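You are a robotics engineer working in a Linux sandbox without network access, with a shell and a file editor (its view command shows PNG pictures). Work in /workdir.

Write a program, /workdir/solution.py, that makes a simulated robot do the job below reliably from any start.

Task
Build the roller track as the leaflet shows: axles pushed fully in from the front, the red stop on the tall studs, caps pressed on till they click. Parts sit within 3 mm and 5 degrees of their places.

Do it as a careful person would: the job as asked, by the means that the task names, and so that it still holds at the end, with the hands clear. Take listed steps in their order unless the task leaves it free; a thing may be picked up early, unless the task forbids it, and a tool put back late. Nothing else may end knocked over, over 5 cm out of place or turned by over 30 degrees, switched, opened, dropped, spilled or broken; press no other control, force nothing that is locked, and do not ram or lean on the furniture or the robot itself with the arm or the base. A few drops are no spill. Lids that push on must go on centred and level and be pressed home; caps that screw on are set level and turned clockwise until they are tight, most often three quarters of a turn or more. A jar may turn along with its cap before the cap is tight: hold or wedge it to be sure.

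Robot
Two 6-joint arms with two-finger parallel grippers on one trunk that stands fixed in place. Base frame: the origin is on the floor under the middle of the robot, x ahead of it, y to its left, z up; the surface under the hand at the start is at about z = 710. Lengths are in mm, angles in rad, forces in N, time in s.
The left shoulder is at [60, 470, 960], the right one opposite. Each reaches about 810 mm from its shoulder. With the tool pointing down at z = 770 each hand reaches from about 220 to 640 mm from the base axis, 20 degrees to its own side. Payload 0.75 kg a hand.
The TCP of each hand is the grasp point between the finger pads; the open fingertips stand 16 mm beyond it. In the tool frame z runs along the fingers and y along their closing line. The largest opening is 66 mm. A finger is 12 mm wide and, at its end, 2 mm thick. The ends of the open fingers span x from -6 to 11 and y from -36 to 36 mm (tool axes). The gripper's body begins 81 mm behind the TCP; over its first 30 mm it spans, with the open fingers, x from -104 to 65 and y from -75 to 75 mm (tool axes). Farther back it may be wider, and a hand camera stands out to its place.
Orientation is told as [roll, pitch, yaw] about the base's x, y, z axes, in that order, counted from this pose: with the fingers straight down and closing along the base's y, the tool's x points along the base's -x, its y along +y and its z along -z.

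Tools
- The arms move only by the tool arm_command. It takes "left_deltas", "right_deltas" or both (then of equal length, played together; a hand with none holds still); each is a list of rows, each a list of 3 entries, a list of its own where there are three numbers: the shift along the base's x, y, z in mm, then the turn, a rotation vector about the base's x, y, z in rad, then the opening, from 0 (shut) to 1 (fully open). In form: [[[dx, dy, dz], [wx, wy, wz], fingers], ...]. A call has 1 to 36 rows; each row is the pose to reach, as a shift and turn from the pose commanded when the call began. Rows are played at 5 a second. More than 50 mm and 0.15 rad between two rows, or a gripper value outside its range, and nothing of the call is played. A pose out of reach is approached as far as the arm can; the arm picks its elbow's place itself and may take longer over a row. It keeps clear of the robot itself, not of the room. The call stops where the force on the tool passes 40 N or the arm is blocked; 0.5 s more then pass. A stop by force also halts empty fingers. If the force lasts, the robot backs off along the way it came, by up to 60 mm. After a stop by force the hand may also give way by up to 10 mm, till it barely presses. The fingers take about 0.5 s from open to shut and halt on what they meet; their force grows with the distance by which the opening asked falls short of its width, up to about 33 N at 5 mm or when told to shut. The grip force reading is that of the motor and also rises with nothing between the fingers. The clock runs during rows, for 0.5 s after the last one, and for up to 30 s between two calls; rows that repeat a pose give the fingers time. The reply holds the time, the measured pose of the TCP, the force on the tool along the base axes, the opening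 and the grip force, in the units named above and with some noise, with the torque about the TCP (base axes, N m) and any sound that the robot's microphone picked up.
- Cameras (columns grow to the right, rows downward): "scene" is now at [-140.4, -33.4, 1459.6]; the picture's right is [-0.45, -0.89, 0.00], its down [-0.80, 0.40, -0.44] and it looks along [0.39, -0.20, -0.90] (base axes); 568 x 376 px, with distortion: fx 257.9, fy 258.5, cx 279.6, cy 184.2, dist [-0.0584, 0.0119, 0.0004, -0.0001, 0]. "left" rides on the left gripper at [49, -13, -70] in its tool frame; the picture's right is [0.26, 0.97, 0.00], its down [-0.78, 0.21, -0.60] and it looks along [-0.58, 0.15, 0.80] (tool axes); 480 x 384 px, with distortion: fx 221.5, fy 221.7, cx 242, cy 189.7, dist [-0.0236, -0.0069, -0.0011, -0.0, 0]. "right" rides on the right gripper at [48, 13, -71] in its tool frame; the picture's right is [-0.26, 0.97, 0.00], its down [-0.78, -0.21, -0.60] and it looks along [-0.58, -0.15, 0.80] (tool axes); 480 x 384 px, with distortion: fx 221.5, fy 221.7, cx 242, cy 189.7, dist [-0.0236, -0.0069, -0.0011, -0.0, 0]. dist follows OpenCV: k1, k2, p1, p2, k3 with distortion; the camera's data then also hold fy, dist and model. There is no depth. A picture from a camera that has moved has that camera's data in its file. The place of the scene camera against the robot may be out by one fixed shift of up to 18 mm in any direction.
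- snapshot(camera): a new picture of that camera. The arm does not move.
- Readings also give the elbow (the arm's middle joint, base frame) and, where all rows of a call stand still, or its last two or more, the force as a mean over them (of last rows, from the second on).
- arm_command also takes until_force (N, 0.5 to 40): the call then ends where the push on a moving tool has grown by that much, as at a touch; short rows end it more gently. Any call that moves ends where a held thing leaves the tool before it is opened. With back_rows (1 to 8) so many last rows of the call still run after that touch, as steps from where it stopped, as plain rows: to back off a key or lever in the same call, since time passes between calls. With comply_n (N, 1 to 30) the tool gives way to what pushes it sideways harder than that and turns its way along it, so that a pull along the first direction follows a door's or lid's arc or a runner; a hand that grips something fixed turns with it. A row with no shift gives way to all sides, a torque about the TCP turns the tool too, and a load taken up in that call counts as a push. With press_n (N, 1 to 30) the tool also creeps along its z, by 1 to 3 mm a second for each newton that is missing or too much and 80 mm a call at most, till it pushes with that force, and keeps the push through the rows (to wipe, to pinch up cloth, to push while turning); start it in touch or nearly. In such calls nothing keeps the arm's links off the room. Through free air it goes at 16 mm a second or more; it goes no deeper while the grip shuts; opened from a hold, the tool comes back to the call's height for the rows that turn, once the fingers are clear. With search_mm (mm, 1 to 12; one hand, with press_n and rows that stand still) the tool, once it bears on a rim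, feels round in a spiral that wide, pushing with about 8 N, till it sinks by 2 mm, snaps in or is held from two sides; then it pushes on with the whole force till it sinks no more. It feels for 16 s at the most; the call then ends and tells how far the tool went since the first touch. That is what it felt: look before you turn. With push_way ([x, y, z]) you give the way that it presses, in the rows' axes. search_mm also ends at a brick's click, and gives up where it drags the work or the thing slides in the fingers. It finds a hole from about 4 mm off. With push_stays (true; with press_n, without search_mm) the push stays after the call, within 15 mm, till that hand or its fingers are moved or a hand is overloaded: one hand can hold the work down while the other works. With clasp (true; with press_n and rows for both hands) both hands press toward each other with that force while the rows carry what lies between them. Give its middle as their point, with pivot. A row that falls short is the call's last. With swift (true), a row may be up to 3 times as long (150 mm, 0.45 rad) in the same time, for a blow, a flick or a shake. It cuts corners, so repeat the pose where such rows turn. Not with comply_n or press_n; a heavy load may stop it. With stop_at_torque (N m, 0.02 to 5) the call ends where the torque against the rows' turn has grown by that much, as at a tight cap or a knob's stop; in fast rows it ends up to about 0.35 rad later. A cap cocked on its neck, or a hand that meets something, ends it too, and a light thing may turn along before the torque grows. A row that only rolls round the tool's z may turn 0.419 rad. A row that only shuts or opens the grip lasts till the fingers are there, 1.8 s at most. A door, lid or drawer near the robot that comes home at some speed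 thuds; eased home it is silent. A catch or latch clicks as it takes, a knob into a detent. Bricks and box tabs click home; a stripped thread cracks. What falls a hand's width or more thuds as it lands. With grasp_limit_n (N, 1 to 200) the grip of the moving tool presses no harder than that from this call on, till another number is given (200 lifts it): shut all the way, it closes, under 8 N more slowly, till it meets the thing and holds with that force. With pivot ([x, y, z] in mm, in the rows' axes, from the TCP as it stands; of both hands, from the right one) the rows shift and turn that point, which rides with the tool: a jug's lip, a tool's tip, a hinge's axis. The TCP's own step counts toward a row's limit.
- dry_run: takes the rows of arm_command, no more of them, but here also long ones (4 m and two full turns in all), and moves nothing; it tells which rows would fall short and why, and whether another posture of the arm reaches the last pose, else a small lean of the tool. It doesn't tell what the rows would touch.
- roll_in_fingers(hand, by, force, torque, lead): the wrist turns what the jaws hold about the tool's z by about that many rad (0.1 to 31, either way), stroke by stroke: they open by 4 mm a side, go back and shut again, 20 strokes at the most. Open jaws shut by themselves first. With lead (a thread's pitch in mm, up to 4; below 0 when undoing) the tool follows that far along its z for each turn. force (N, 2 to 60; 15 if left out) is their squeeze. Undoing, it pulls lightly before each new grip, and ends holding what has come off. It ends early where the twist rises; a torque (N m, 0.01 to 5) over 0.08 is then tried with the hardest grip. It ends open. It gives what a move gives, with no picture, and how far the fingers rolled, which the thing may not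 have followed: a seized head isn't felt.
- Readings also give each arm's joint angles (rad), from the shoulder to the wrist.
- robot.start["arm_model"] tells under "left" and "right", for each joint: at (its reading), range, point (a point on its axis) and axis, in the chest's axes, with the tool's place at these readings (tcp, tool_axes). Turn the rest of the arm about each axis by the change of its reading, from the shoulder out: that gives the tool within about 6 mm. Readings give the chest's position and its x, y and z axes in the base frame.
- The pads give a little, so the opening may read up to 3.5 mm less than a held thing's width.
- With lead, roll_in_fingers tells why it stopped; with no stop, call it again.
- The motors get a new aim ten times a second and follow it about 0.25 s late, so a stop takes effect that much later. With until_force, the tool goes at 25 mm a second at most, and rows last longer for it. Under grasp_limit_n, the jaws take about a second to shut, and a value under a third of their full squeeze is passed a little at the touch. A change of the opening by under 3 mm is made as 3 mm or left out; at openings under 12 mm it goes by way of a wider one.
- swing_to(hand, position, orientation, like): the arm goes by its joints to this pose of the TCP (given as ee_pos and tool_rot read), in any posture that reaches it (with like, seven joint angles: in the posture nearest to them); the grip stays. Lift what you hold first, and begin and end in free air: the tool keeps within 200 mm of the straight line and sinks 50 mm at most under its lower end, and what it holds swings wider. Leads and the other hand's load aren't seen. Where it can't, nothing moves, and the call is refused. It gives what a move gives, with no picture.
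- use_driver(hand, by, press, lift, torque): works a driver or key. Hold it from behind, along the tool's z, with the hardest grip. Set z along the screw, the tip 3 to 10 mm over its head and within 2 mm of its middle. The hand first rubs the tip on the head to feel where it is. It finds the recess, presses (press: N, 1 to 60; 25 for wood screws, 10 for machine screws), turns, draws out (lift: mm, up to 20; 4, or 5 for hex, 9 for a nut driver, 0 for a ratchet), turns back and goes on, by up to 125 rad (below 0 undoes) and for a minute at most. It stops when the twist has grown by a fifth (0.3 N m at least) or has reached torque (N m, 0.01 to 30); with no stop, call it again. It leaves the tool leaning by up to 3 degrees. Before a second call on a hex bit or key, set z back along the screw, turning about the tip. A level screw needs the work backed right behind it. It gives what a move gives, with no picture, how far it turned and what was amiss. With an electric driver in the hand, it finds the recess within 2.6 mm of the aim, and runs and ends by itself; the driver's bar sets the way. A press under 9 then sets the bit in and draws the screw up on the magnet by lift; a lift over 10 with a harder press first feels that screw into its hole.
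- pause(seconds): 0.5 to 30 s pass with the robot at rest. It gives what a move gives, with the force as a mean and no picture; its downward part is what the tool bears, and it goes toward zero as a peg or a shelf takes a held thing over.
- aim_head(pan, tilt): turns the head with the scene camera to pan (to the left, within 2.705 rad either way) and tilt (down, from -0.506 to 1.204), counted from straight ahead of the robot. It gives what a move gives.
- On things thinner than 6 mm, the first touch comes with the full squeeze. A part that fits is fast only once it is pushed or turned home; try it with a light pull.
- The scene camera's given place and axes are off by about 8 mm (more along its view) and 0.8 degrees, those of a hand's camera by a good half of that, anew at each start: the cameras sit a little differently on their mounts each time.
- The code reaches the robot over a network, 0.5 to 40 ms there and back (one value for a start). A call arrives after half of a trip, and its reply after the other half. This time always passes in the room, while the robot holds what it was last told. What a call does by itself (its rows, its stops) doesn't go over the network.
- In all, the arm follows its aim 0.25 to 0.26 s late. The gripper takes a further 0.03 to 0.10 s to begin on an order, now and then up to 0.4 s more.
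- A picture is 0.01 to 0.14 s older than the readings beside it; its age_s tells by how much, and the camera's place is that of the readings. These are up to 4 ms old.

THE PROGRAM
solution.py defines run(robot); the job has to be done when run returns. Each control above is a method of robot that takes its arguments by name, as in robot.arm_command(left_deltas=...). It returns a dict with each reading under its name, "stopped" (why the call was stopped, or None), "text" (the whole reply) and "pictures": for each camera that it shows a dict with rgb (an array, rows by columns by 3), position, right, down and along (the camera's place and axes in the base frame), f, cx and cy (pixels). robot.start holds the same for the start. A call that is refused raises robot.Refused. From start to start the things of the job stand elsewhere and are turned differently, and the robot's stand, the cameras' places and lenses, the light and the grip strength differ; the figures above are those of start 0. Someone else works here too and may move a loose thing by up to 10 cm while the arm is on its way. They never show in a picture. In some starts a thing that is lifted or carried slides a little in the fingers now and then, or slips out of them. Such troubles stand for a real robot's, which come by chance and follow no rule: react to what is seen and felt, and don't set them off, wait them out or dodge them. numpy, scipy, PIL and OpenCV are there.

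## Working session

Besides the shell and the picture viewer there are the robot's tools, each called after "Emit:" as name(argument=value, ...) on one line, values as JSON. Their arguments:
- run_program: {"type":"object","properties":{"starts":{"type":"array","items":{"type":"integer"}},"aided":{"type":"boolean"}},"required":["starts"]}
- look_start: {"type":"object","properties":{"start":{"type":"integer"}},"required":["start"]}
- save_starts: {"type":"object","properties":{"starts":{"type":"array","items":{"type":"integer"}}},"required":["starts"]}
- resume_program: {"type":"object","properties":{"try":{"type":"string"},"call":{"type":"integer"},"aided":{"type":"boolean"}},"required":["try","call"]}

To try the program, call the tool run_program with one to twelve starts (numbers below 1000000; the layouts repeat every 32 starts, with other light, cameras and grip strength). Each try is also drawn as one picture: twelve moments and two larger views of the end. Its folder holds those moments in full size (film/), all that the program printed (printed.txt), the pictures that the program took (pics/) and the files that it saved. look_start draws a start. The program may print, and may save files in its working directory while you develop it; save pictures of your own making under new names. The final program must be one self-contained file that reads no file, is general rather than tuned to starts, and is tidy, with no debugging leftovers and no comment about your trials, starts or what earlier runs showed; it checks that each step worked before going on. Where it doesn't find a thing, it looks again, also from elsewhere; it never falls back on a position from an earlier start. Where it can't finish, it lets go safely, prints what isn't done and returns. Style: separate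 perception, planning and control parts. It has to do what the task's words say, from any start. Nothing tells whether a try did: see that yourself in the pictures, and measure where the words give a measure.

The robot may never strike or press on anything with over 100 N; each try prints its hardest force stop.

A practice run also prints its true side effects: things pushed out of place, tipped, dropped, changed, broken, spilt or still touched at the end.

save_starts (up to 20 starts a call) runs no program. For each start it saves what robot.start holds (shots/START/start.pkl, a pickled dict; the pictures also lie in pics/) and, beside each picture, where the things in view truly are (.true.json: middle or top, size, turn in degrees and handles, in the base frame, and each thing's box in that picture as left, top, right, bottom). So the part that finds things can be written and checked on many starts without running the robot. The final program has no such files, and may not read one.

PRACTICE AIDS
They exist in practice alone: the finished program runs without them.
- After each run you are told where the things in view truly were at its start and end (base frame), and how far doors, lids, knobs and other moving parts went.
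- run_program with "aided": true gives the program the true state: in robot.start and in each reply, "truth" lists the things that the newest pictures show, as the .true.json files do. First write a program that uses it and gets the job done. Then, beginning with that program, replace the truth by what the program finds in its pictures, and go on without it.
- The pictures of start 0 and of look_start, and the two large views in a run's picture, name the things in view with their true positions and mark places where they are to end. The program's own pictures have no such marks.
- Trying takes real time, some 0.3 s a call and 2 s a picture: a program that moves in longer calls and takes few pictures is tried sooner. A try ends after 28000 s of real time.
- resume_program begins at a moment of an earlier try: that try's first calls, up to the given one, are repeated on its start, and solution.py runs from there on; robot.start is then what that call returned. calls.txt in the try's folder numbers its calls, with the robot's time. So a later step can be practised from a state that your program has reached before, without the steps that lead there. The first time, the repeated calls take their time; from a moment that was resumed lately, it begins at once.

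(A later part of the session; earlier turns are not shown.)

View /workdir/tmp/up_0_right.png

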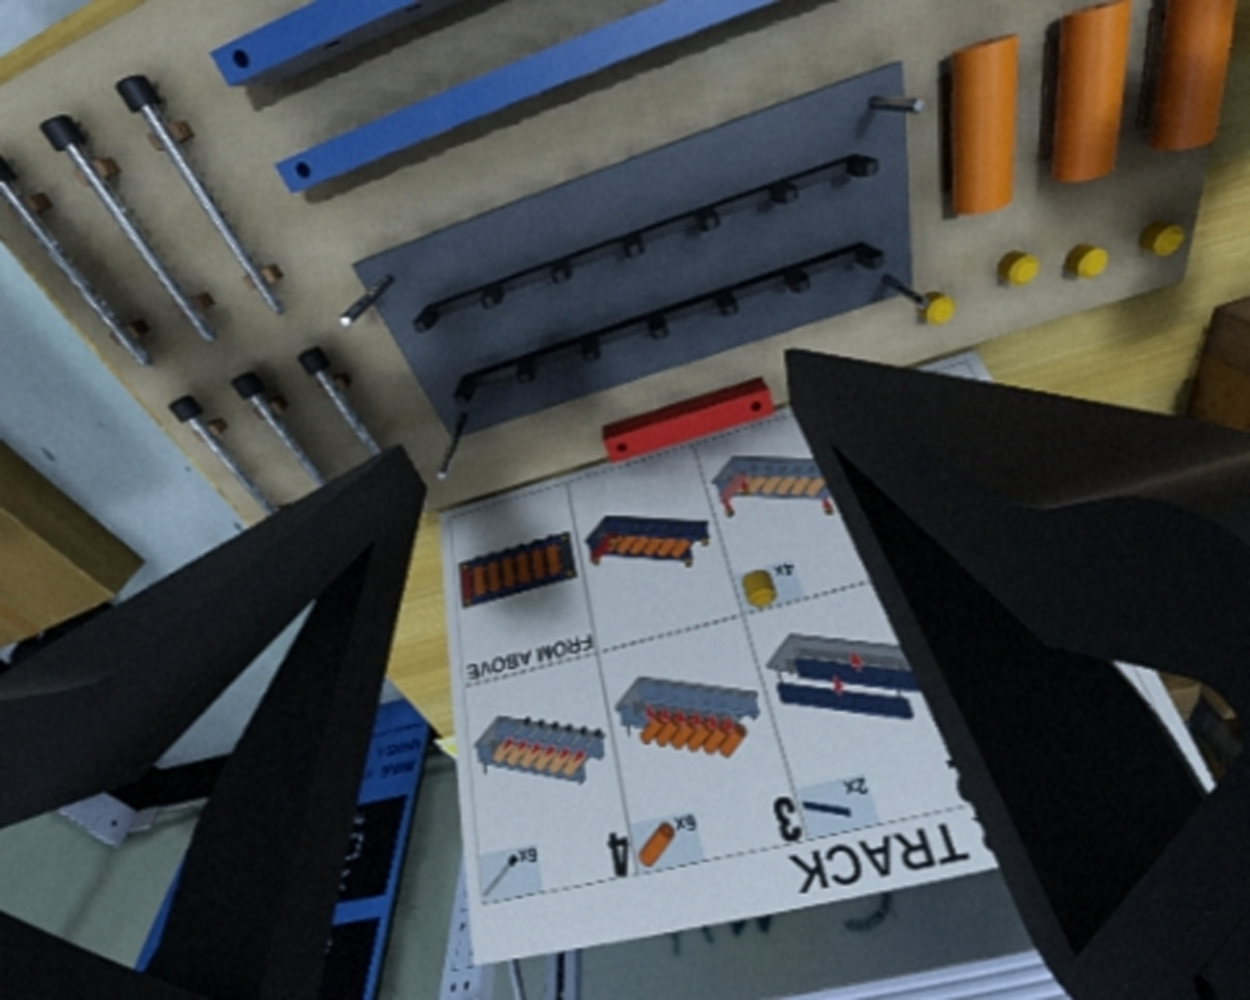

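View /workdir/tmp/up_1_scene.png

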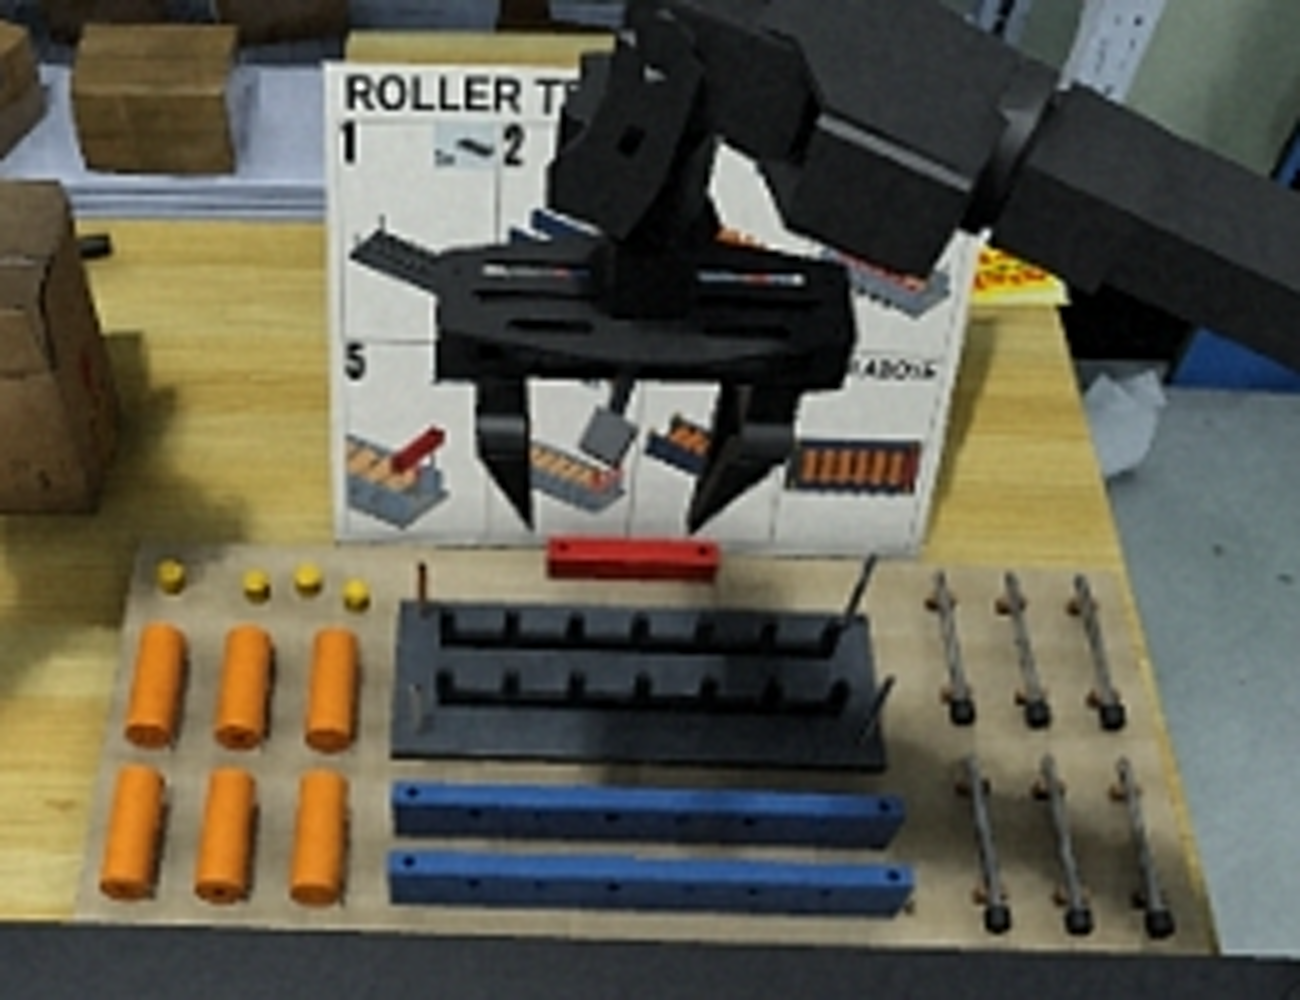

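```bash
cd /workdir; cat > tmp/sheet.py <<'E'
import pickle,cv2,numpy as np,json
def rect(p,x0,x1,y0,y1,z,res):
    xs=np.arange(x1,x0,-res); ys=np.arange(y1,y0,-res)
    X,Y=np.meshgrid(xs,ys,indexing='ij')
    P=np.stack([X,Y,np.full_like(X,z)],-1)-p['position']
    a=P@p['right'];b=P@p['down'];c=P@p['along']
    a=a/c;b=b/c;r2=a*a+b*b;k1,k2,p1,p2,k3=p['dist']
    d=1+k1*r2+k2*r2*r2
    u=p['f']*(a*d+2*p1*a*b+p2*(r2+2*a*a))+p['cx'];v=p['fy']*(b*d+p1*(r2+2*b*b)+2*p2*a*b)+p['cy']
    return cv2.remap(p['rgb'][:,:,::-1],u.astype('f4'),v.astype('f4'),cv2.INTER_CUBIC)
for g in range(4):
    ims=[]
    for s in range(g*8,g*8+8):
        d=pickle.load(open(f'shots/{s}/start.pkl','rb'))
        im=rect(d['pictures']['scene'],150.,750.,-700.,400.,735.,1.5).copy()
        cv2.putText(im,str(s),(5,25),0,0.8,(0,0,255),2)
        ims.append(im)
    cv2.imwrite(f'tmp/sheet{g}.png',np.vstack([np.hstack(ims[i:i+2]) for i in range(0,8,2)]))
E
python3 tmp/sheet.py
```

```text
(no output)
```

View /workdir/tmp/sheet0.png

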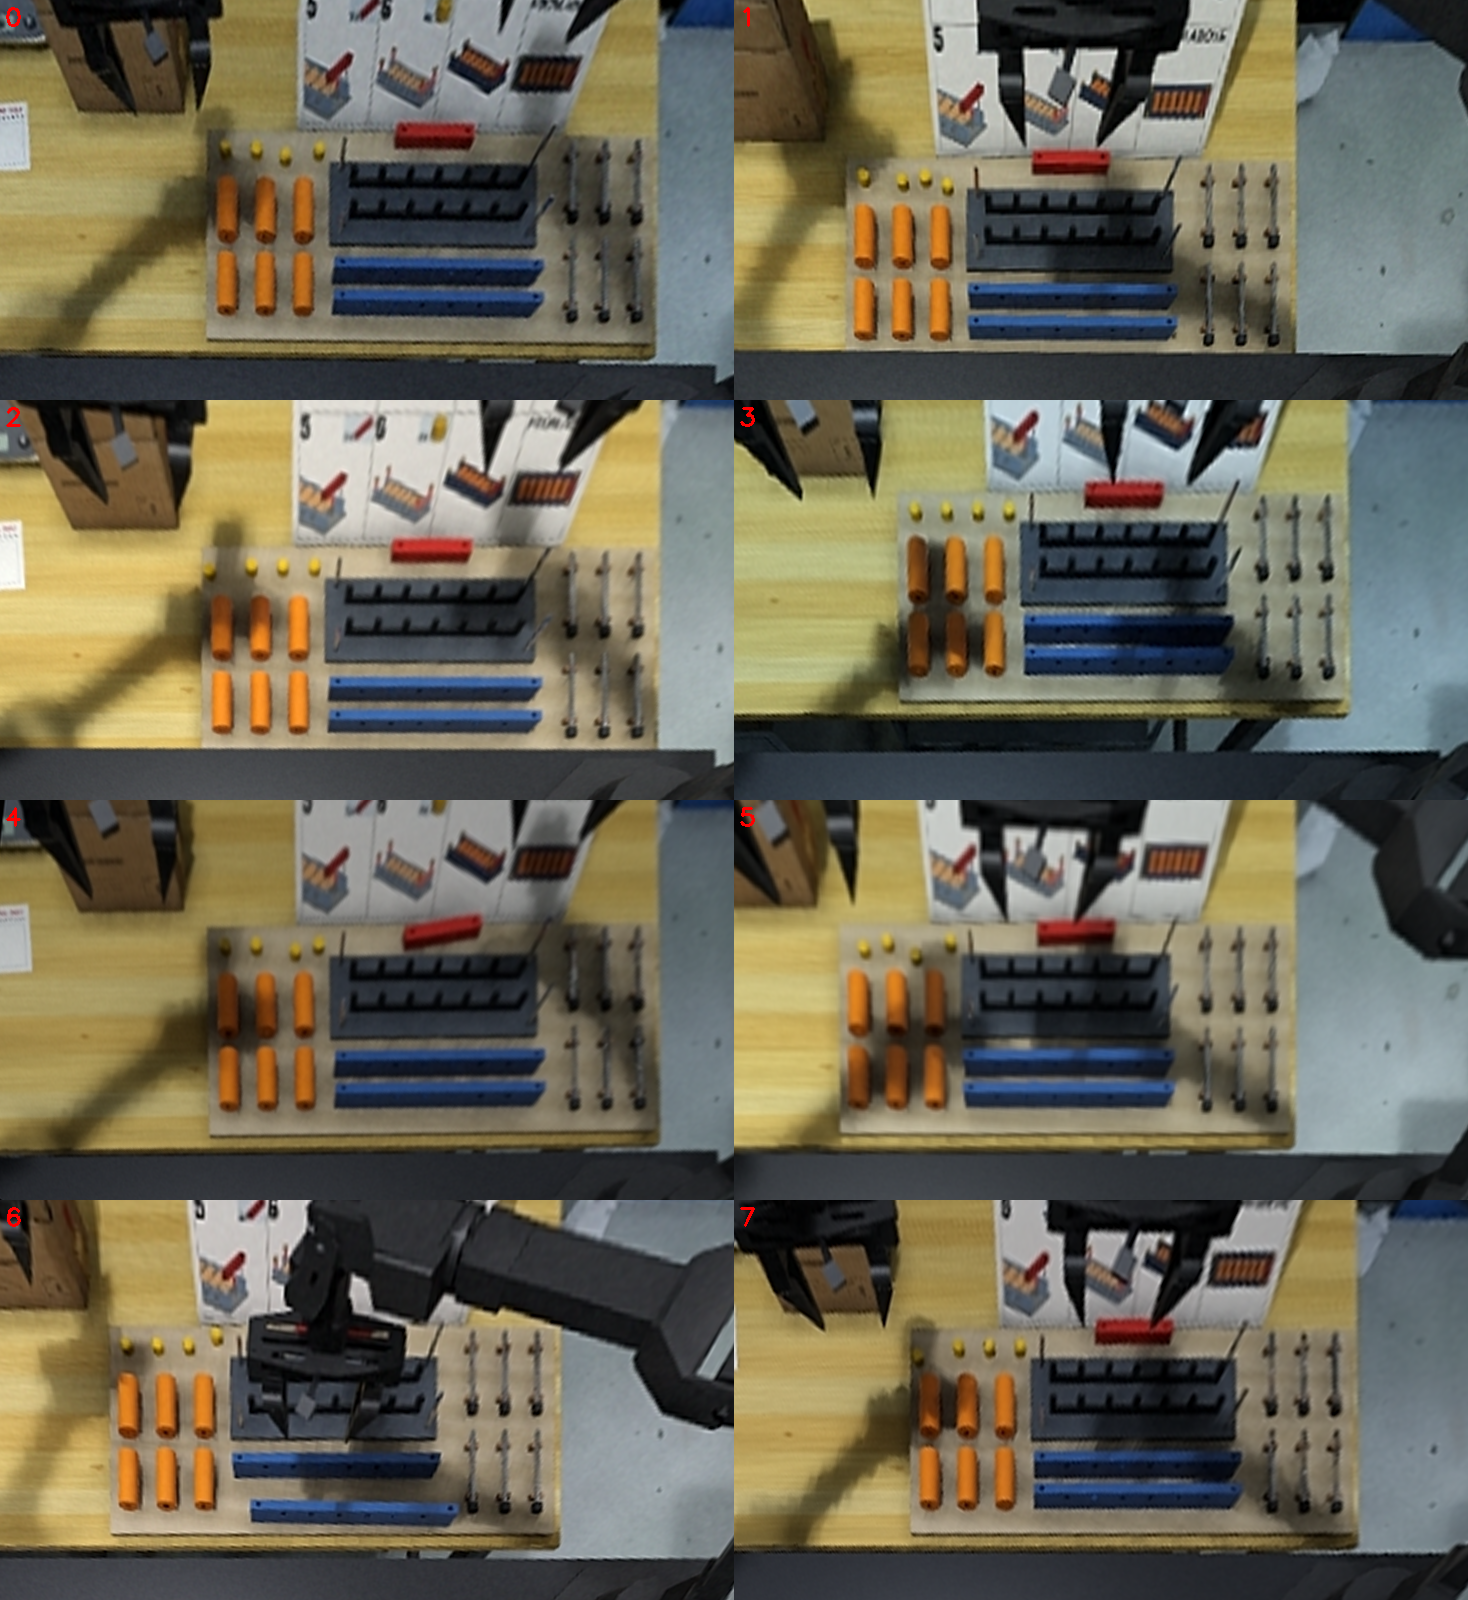

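View /workdir/tmp/sheet2.png

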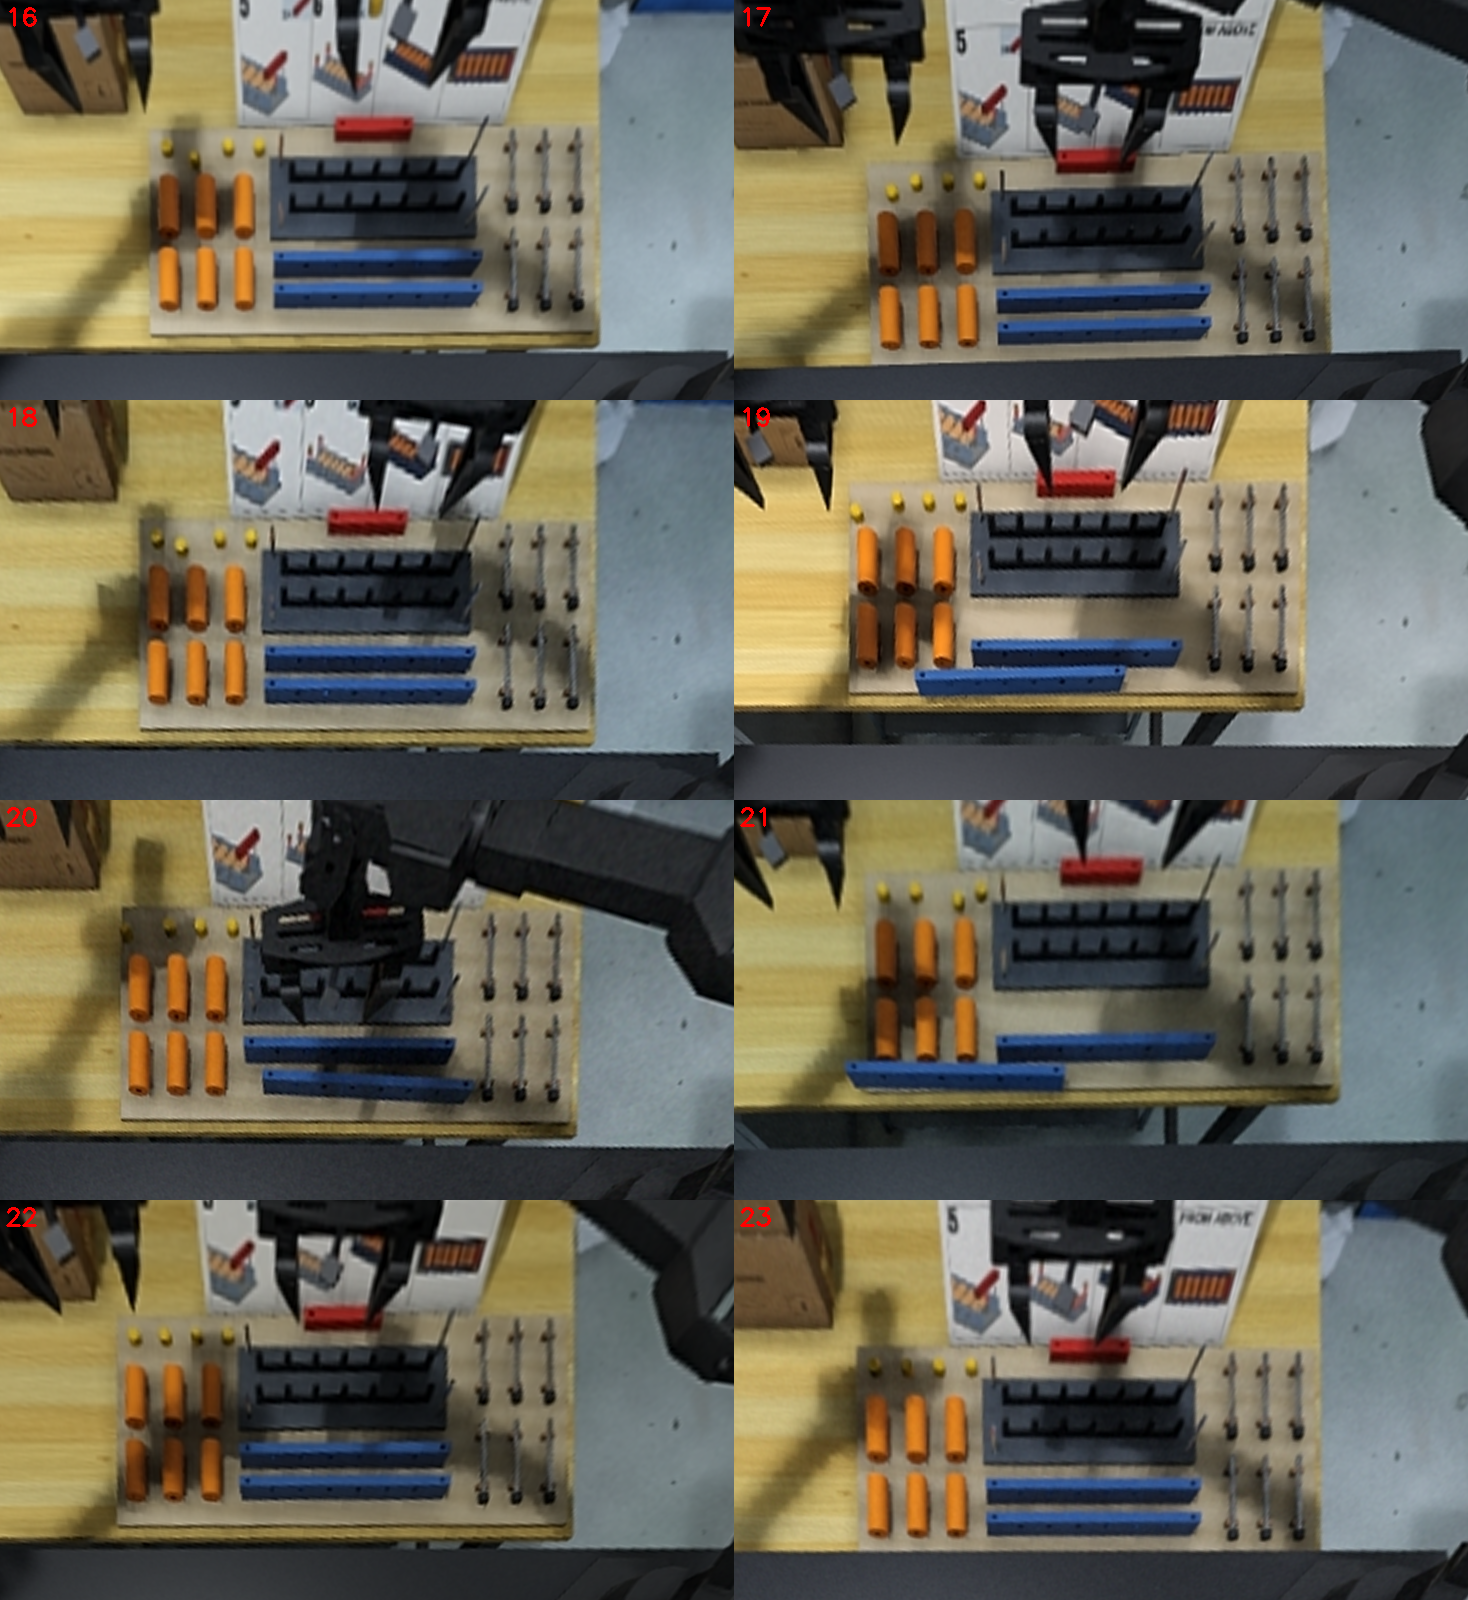

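```bash
cd /workdir; cat > solution.py <<'E'
import numpy as np, time, os, pickle, sys
from scipy.spatial.transform import Rotation as Rot
R0=np.diag([-1.,1,-1])
def rpy(r,p,y): return Rot.from_euler('xyz',[r,p,y]).as_matrix()@R0
LOG=[]
def run(robot):
    print(os.getcwd(), os.listdir('.'), os.path.exists('/workdir/tmp'), os.cpu_count(), sys.version)
    print([a for a in dir(robot) if not a.startswith('_')])
    st=robot.start
    print(st.keys())
    cmd={h:[np.array(st[h+'_ee_pos'],float),rpy(*st[h+'_tool_rot'])] for h in('left','right')}
    def go(h,p,R,g=1,hold=2):
        p=np.array(p,float);dp=p-cmd[h][0];w=Rot.from_matrix(R@cmd[h][1].T).as_rotvec()
        n=int(max(np.linalg.norm(dp)/30,np.linalg.norm(w)/0.12))+1
        rows=[[list(dp*k/n),list(w*k/n),g] for k in range(1,n+1)]
        rows+=[rows[-1]]*hold
        t=time.time()
        r=robot.arm_command(**{h+'_deltas':rows})
        cmd[h]=[p,R]
        print('go',h,p,'->',r[h+'_ee_pos'],r[h+'_tool_rot'],r[h+'_contact_force'],r['stopped'],'t',r['time'],'real',round(time.time()-t,2),list(r['pictures'].keys()))
        return r
    def snap(c):
        t=time.time();r=robot.snapshot(camera=c);print('snap',c,round(time.time()-t,2),r.get('time'),list(r.keys()) if len(LOG)==0 else '')
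        LOG.append(r);return r
    r=go('right',[400,-255,900],rpy(0,0,0));print(r['text']);print(r.keys())
    r=snap('right');print(r['text'])
    go('right',[470,-255,830],rpy(0,0,0));snap('right')
    go('right',[540,-255,870],rpy(0,-0.3,0));snap('right')
    go('right',[400,-255,860],rpy(0,0.4,0));snap('right')
    go('right',[450,-380,840],rpy(0,0.3,0));snap('right')
    go('right',[400,-380,810],rpy(0,0,0));snap('right')
    go('right',[430,-130,830],rpy(0,0.3,0));snap('right')
    go('right',[290,-255,800],rpy(0,0,0));snap('right')
    go('right',[290,-380,800],rpy(0,0.2,0));snap('right')
    go('right',[330,-500,800],rpy(0,0.2,0));snap('right')
    go('right',[330,-500,900],rpy(0,0,0))
    go('right',[470,-300,860],rpy(0,0,-np.pi/2));snap('right')
    go('right',[470,-300,860],rpy(0,0,0))
    go('right',[470,-400,830],rpy(0,0,np.pi/2));snap('right')
    go('right',[470,-400,950],rpy(0,0,0))
    go('left',[300,30,800],rpy(0,0,0));snap('left')
    go('left',[520,0,810],rpy(0,0.1,0));snap('left')
    snap('scene')
    pickle.dump(LOG,open('log.pkl','wb'))
E
```

```text
(no output)
```

Emit:
run_program(starts=[0], aided=true)

```text
start 0: the program ran to its end; ended at 41 s after 32 calls; force stops 0; side effects: none; picture: runs/004_start0/film.png
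truly, at the start (base frame, mm): blue side rail middle [308.0, -255.0, 743.0], turned -90.0 degrees; blue side rail middle [356.0, -255.0, 743.0], turned -90.0 degrees; orange roller middle [339.0, 61.0, 737.0], turned -90.0 degrees; headed axle middle [354.0, -470.0, 734.0], turned -90.0 degrees; orange roller middle [339.0, 3.0, 737.0], turned -90.0 degrees; headed axle middle [354.0, -520.0, 734.0], turned -90.0 degrees; orange roller middle [338.0, -55.0, 737.0], turned -90.0 degrees; headed axle middle [354.0, -570.0, 734.0], turned -90.0 degrees; orange roller middle [451.0, 61.0, 737.0], turned -90.0 degrees; headed axle middle [506.0, -470.0, 734.0], turned -90.0 degrees; orange roller middle [451.0, 3.0, 737.0], turned -90.0 degrees; headed axle middle [506.0, -520.0, 734.0], turned -90.0 degrees; orange roller middle [450.0, -55.0, 737.0], turned -90.0 degrees; headed axle middle [506.0, -570.0, 734.0], turned -90.0 degrees; red end stop middle [571.0, -255.0, 733.0], turned -90.0 degrees; yellow stud cap middle [549.0, 65.0, 730.0], turned -90.0 degrees
truly, at the end (base frame, mm): blue side rail middle [308.0, -255.0, 743.0], turned -90.0 degrees; blue side rail middle [356.0, -255.0, 743.0], turned -90.0 degrees; orange roller middle [339.0, 61.0, 737.0], turned -90.0 degrees; headed axle middle [354.0, -470.0, 734.0], turned -90.0 degrees; orange roller middle [339.0, 3.0, 737.0], turned -90.0 degrees; headed axle middle [354.0, -520.0, 734.0], turned -90.0 degrees; orange roller middle [338.0, -55.0, 737.0], turned -90.0 degrees; headed axle middle [354.0, -570.0, 734.0], turned -90.0 degrees; orange roller middle [451.0, 61.0, 737.0], turned -90.0 degrees; headed axle middle [506.0, -470.0, 734.0], turned -90.0 degrees; orange roller middle [451.0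, 3.0, 737.0], turned -90.0 degrees; headed axle middle [506.0, -520.0, 734.0], turned -90.0 degrees; orange roller middle [450.0, -55.0, 737.0], turned -90.0 degrees; headed axle middle [506.0, -570.0, 734.0], turned -90.0 degrees; red end stop middle [571.0, -255.0, 733.0], turned -90.0 degrees; yellow stud cap middle [549.0, 65.0, 730.0], turned -90.0 degrees
, 'right_moment', 'right_grip_width', 'right_finger_force', 'right_joint angles', 'right_elbow', "right joints allow a turn about the tool's z of", 'chest position', 'chest axes', 'head pan, tilt', 'truth', 'pictures'])
snap right 0.38 None ['stopped', 'text', 'taken', 'truth', 'pictures']
taken
go right [ 470. -255.  830.] -> [464.8, -255.7, 834.0] [-0.003, 0.002, 0.0] [-3.7, -2.4, 1.7] None t 3.7 real 0.95 []
snap right 0.39 None 
go right [ 540. -255.  870.] -> [533.9, -255.7, 862.4] [-0.004, -0.279, 0.009] [-3.4, -0.7, -0.6] None t 5.2 real 0.93 []
snap right 0.46 None 
go right [ 400. -255.  860.] -> [401.0, -256.2, 863.4] [0.003, 0.385, -0.002] [0.8, -0.1, 0.9] None t 7.4 real 1.4 []
snap right 0.38 None 
go right [ 450. -380.  840.] -> [446.1, -379.7, 839.4] [0.005, 0.307, -0.002] [0.7, 0.1, 0.2] None t 9.3 real 1.43 []
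snap right 0.4 None 
go right [ 400. -380.  810.] -> [394.3, -381.6, 806.5] [0.005, 0.017, -0.002] [3.7, 1.1, -2.9] None t 10.9 real 1.12 []
snap right 0.52 None 
go right [ 430. -130.  830.] -> [428.2, -131.6, 832.3] [-0.002, 0.293, -0.005] [-5.8, -4.7, 0.3] None t 13.6 real 1.95 []
snap right 0.39 None 
go right [ 290. -255.  800.] -> [286.7, -259.0, 797.5] [-0.012, 0.007, 0.002] [3.2, 3.5, -2.7] None t 16.0 real 1.68 []
snap right 0.52 None 
go right [ 290. -380.  800.] -> [286.3, -379.9, 800.1] [0.002, 0.201, -0.004] [3.2, 1.8, -3.8] None t 17.9 real 1.29 []
snap right 0.38 None 
go right [ 330. -500.  800.] -> [325.4, -498.0, 805.7] [0.013, 0.19, 0.002] [-3.8, 0.2, 0.8] None t 19.9 real 1.27 []
snap right 0.39 None 
go right [ 330. -500.  900.] -> [326.0, -498.1, 897.6] [0.012, 0.013, 0.002] [1.0, 0.1, -4.5] None t 21.6 real 1.0 []
go right [ 470. -300.  860.] -> [467.3, -301.5, 862.9] [0.002, -0.024, -1.569] [-5.2, -2.7, 0.1] None t 25.3 real 2.38 []
snap right 0.44 None 
go right [ 470. -300.  860.] -> [468.0, -299.5, 860.7] [0.004, -0.004, 0.002] [-0.1, 0.2, 0.1] None t 29.1 real 2.45 []
go right [ 470. -400.  830.] -> [467.4, -399.0, 829.5] [0.033, -0.014, 1.571] [2.1, 0.7, -0.6] None t 32.8 real 2.56 []
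snap right 0.39 None 
go right [ 470. -400.  950.] -> [467.5, -400.9, 938.4] [0.0, 0.03, 0.0] [0.6, -0.8, -3.4] None t 36.5 real 2.37 []
go left [300.  30. 800.] -> [300.2, 31.7, 807.9] [-0.012, -0.009, 0.002] [0.2, -1.6, 1.9] None t 38.9 real 1.66 []
snap left 0.4 None 
go left [520.   0. 810.] -> [440.7, 10.3, 810.9] [-0.007, 0.049, 0.002] [-4.7, 5.1, 0.4] None t 40.6 real 1.15 []
snap left 0.45 None 
snap scene 0.4 None
```

```bash
cd /workdir; ls -R runs/004_start0 | head -80; head -c 3500 runs/004_start0/printed.txt; head -20 runs/004_start0/calls.txt
```

```text
runs/004_start0:
calls.txt
film
film.png
log.pkl
pics
printed.txt
solution.py

runs/004_start0/film:
00_0s.png
01_5s.png
02_5s.png
03_11s.png
04_16s.png
05_22s.png
06_22s.png
07_29s.png
08_37s.png
09_41s.png
10_41s.png
11_41s.png

runs/004_start0/pics:
000_left.json
000_left.png
000_right.json
000_right.png
000_scene.json
000_scene.png
002_right.json
002_right.png
004_right.json
004_right.png
007_right.json
007_right.png
009_right.json
009_right.png
011_right.json
011_right.png
014_right.json
014_right.png
016_right.json
016_right.png
019_right.json
019_right.png
021_right.json
021_right.png
023_right.json
023_right.png
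027_right.json
027_right.png
031_right.json
031_right.png
035_left.json
035_left.png
037_left.json
037_left.png
038_scene.json
038_scene.png
/workdir/runs/004_start0 ['.link', 'solution.py', 'printed.txt', 'pics'] True 2 3.13.15 (main, Aug  5 2026, 12:25:43) [GCC 15.3.0]
['Refused', 'start']
dict_keys(['stopped', 'text', 'time', 'left_ee_pos', 'left_tool_rot', 'left_contact_force', 'left_moment', 'left_grip_width', 'left_finger_force', 'left_joint angles', 'left_elbow', 'right_ee_pos', 'right_tool_rot', 'right_contact_force', 'right_moment', 'right_grip_width', 'right_finger_force', 'right_joint angles', 'right_elbow', 'chest position', 'chest axes', 'head pan, tilt', 'truth', 'pictures', 'arm_model'])
go right [ 400. -255.  900.] -> [400.6, -255.7, 907.8] [0.003, -0.01, 0.0] [0.7, -0.2, 2.4] None t 1.9 real 1.12 []
time: 1.9
left_ee_pos: [404.6, 104.4, 957.1]
left_tool_rot: [0.009, 0.011, -0.002]
left_contact_force: [2.6, -1.9, 0.5]
left_mean force: [2.59, -2.48, 0.9]
left_moment: [0.05, 0.01, -0.02]
left_grip_width: 66.1
left_finger_force: 0.1
left_joint angles: [0.815, 0.546, 0.0, 1.121, 0.002, 1.489, 0.812]
left_elbow: [202.1, 320.1, 1186.1]
right_ee_pos: [400.6, -255.7, 907.8]
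right_tool_rot: [0.003, -0.01, 0.0]
right_contact_force: [0.7, -0.2, 2.4]
right_mean force: [0.64, 0.03, 2.11]
right_moment: [-0.1, 0.12, 0.03]
right_grip_width: 66.1
right_finger_force: 0.1
right_joint angles: [0.564, 0.241, 0.0, 1.775, -0.002, 1.114, 0.562]
right_elbow: [169.9, -401.0, 1236.9]
right joints allow a turn about the tool's z of: [2.443, -3.491]
chest position: [0.1, 0.0, 959.8]
chest axes: [[1.0, 0.0, 0.0], [0.0, 1.0, 0.0], [0.0, 0.0, 1.0]]
head pan, tilt: [-0.464, 1.115]
dict_keys(['stopped', 'text', 'time', 'left_ee_pos', 'left_tool_rot', 'left_contact_force', 'left_mean force', 'left_moment', 'left_grip_width', 'left_finger_force', 'left_joint angles', 'left_elbow', 'right_ee_pos', 'right_tool_rot', 'right_contact_force', 'right_mean force', 'right_moment', 'right_grip_width', 'right_finger_force', 'right_joint angles', 'right_elbow', "right joints allow a turn about the tool's z of", 'chest position', 'chest axes', 'head pan, tilt', 'truth', 'pictures'])
snap right 0.38 None ['stopped', 'text', 'taken', 'truth', 'pictures']
taken
go right [ 470. -255.  830.] -> [464.8, -255.7, 834.0] [-0.003, 0.002, 0.0] [-3.7, -2.4, 1.7] None t 3.7 real 0.95 []
snap right 0.39 None 
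go right [ 540. -255.  870.] -> [533.9, -255.7, 862.4] [-0.004, -0.279, 0.009] [-3.4, -0.7, -0.6] None t 5.2 real 0.93 []
snap right 0.46 None 
go right [ 400. -255.  860.] -> [401.0, -256.2, 863.4] [0.003, 0.385, -0.002] [0.8, -0.1, 0.9] None t 7.4 real 1.4 []
snap right 0.38 None 
go right [ 450. -380.  840.] -> [446.1, -379.7, 839.4] [0.005, 0.307, -0.002] [0.7, 0.1, 0.2] None t 9.3 real 1.43 []
snap right 0.4 None 
go right [ 400. -380.  810.] -> [394.3, -381.6, 806.5] [0.005, 0.017, -0.002] [3.7, 1.1, -2.9] None t 10.9 real 1.12 []
snap right 0.52 None 
go right [ 430. -130.  830.] -> [428.2, -131.6, 832.3] [-0.002, 0.293, -0.005] [-5.8, -4.7, 0.3] None t 13.6 real 1.95 []
snap right 0.39 None 
go right [ 290. -255.  800.] -> [286.7, -259.0, 797.5] [-0.012, 0.007, 0.002] [3.2, 3.5, -2.7] None t 16.0 real 1.68 []
snap right 0.52 None 
go right [ 290. -380.  800.] -> [286.3, -379.9, 800.1] [0.002, 0.201, -0.004] [3.2, 1.8, -3.8] None t 17.9 real 1.29 []
snap right 0.38 None 
go right [ 330. -500.  800.] -> [325.4, -498.0, 805.7] [0.013, 0.19, 0.002] [-3.8, 0.2, 0.8] None t 19.9 real 1.27 []
snap right 0.39 None 
go right [ 330. -500.  900.] -> [326.0, -498.1, 897.6] [0.012, 0.013, 0.002] [1.0, 0.1, -4.5] None t 21 1.9 s arm_command
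2 2.0 s snapshot
3 3.7 s arm_command
4 3.7 s snapshot
5 5.2 s arm_command
6 5.2 s snapshot
7 7.4 s arm_command
8 7.4 s snapshot
9 9.3 s arm_command
10 9.3 s snapshot
11 10.9 s arm_command
12 10.9 s snapshot
13 13.6 s arm_command
14 13.6 s snapshot
15 16.0 s arm_command
16 16.0 s snapshot
17 17.9 s arm_command
18 17.9 s snapshot
19 19.9 s arm_command
20 19.9 s snapshot
```

View /workdir/runs/004_start0/film.png

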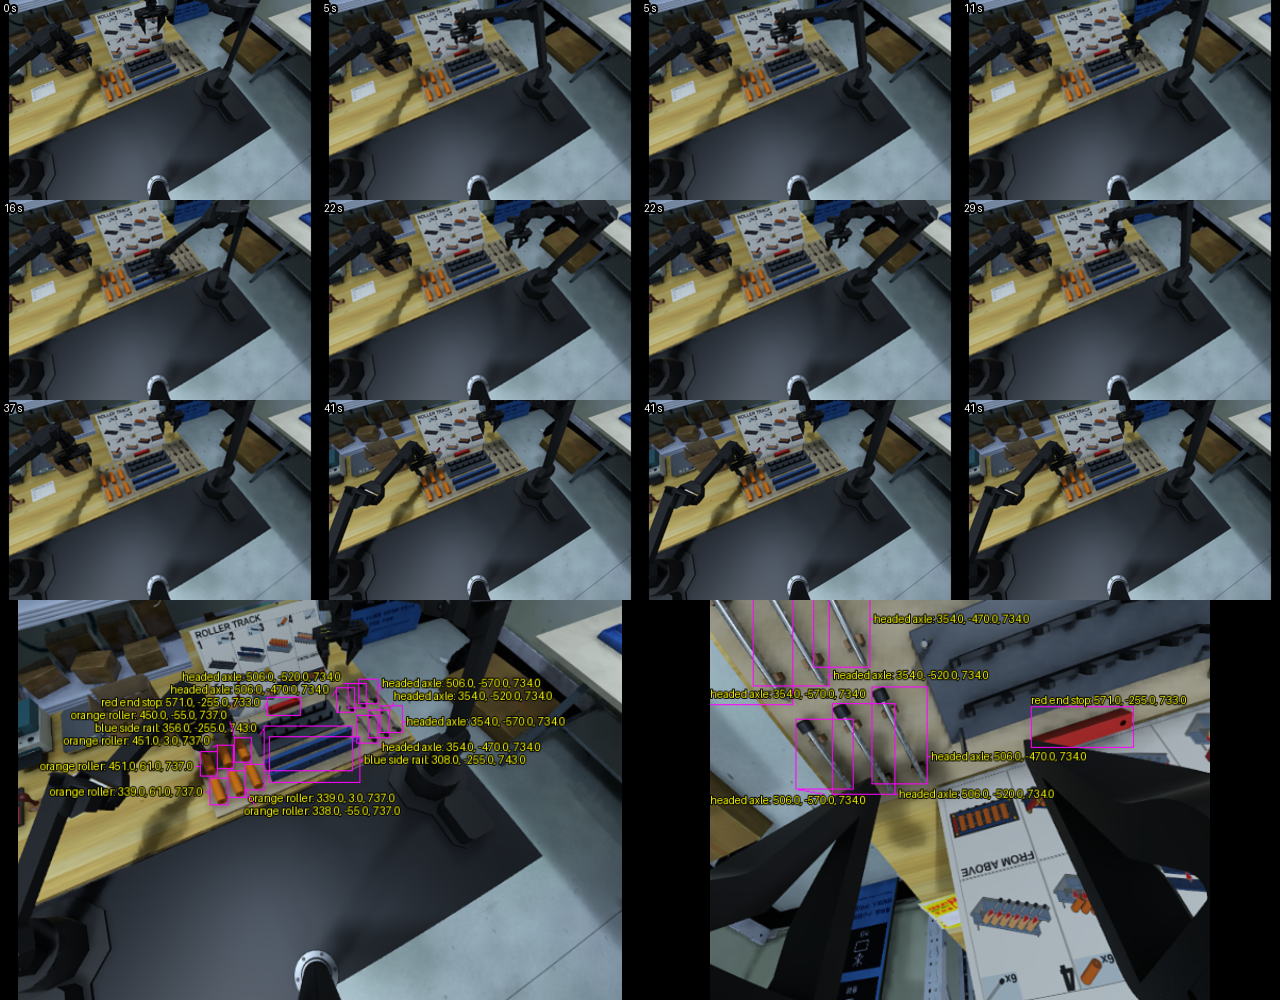

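```bash
cd /workdir; cat > tmp/mont.py <<'E'
import sys,cv2,numpy as np
# usage: mont.py out scale cols rot files...
out,k,cols,rot=sys.argv[1],float(sys.argv[2]),int(sys.argv[3]),int(sys.argv[4])
ims=[]
for f in sys.argv[5:]:
    im=cv2.imread(f)
    if rot and 'scene' not in f: im=im[::-1,::-1]
    im=cv2.resize(im,None,fx=k,fy=k,interpolation=cv2.INTER_CUBIC)
    cv2.putText(im,f.split('/')[-1][:-4],(3,14),0,0.5,(0,255,255),1)
    ims.append(im)
H=max(i.shape[0] for i in ims);W=max(i.shape[1] for i in ims)
ims=[np.pad(i,((0,H-i.shape[0]),(0,W-i.shape[1]),(0,0))) for i in ims]
while len(ims)%cols: ims.append(np.zeros_like(ims[0]))
cv2.imwrite(out,np.vstack([np.hstack(ims[i:i+cols]) for i in range(0,len(ims),cols)]))
E
P=runs/004_start0/pics; python3 tmp/mont.py tmp/m1.png 1.6 2 1 $P/002_right.png $P/004_right.png $P/007_right.png $P/009_right.png;python3 tmp/mont.py tmp/m2.png 1.6 2 1 $P/011_right.png $P/014_right.png $P/016_right.png $P/019_right.png; python3 tmp/mont.py tmp/m3.png 1.6 2 1 $P/023_right.png $P/027_right.png $P/031_right.png $P/035_left.png
```

```text
(no output)
```

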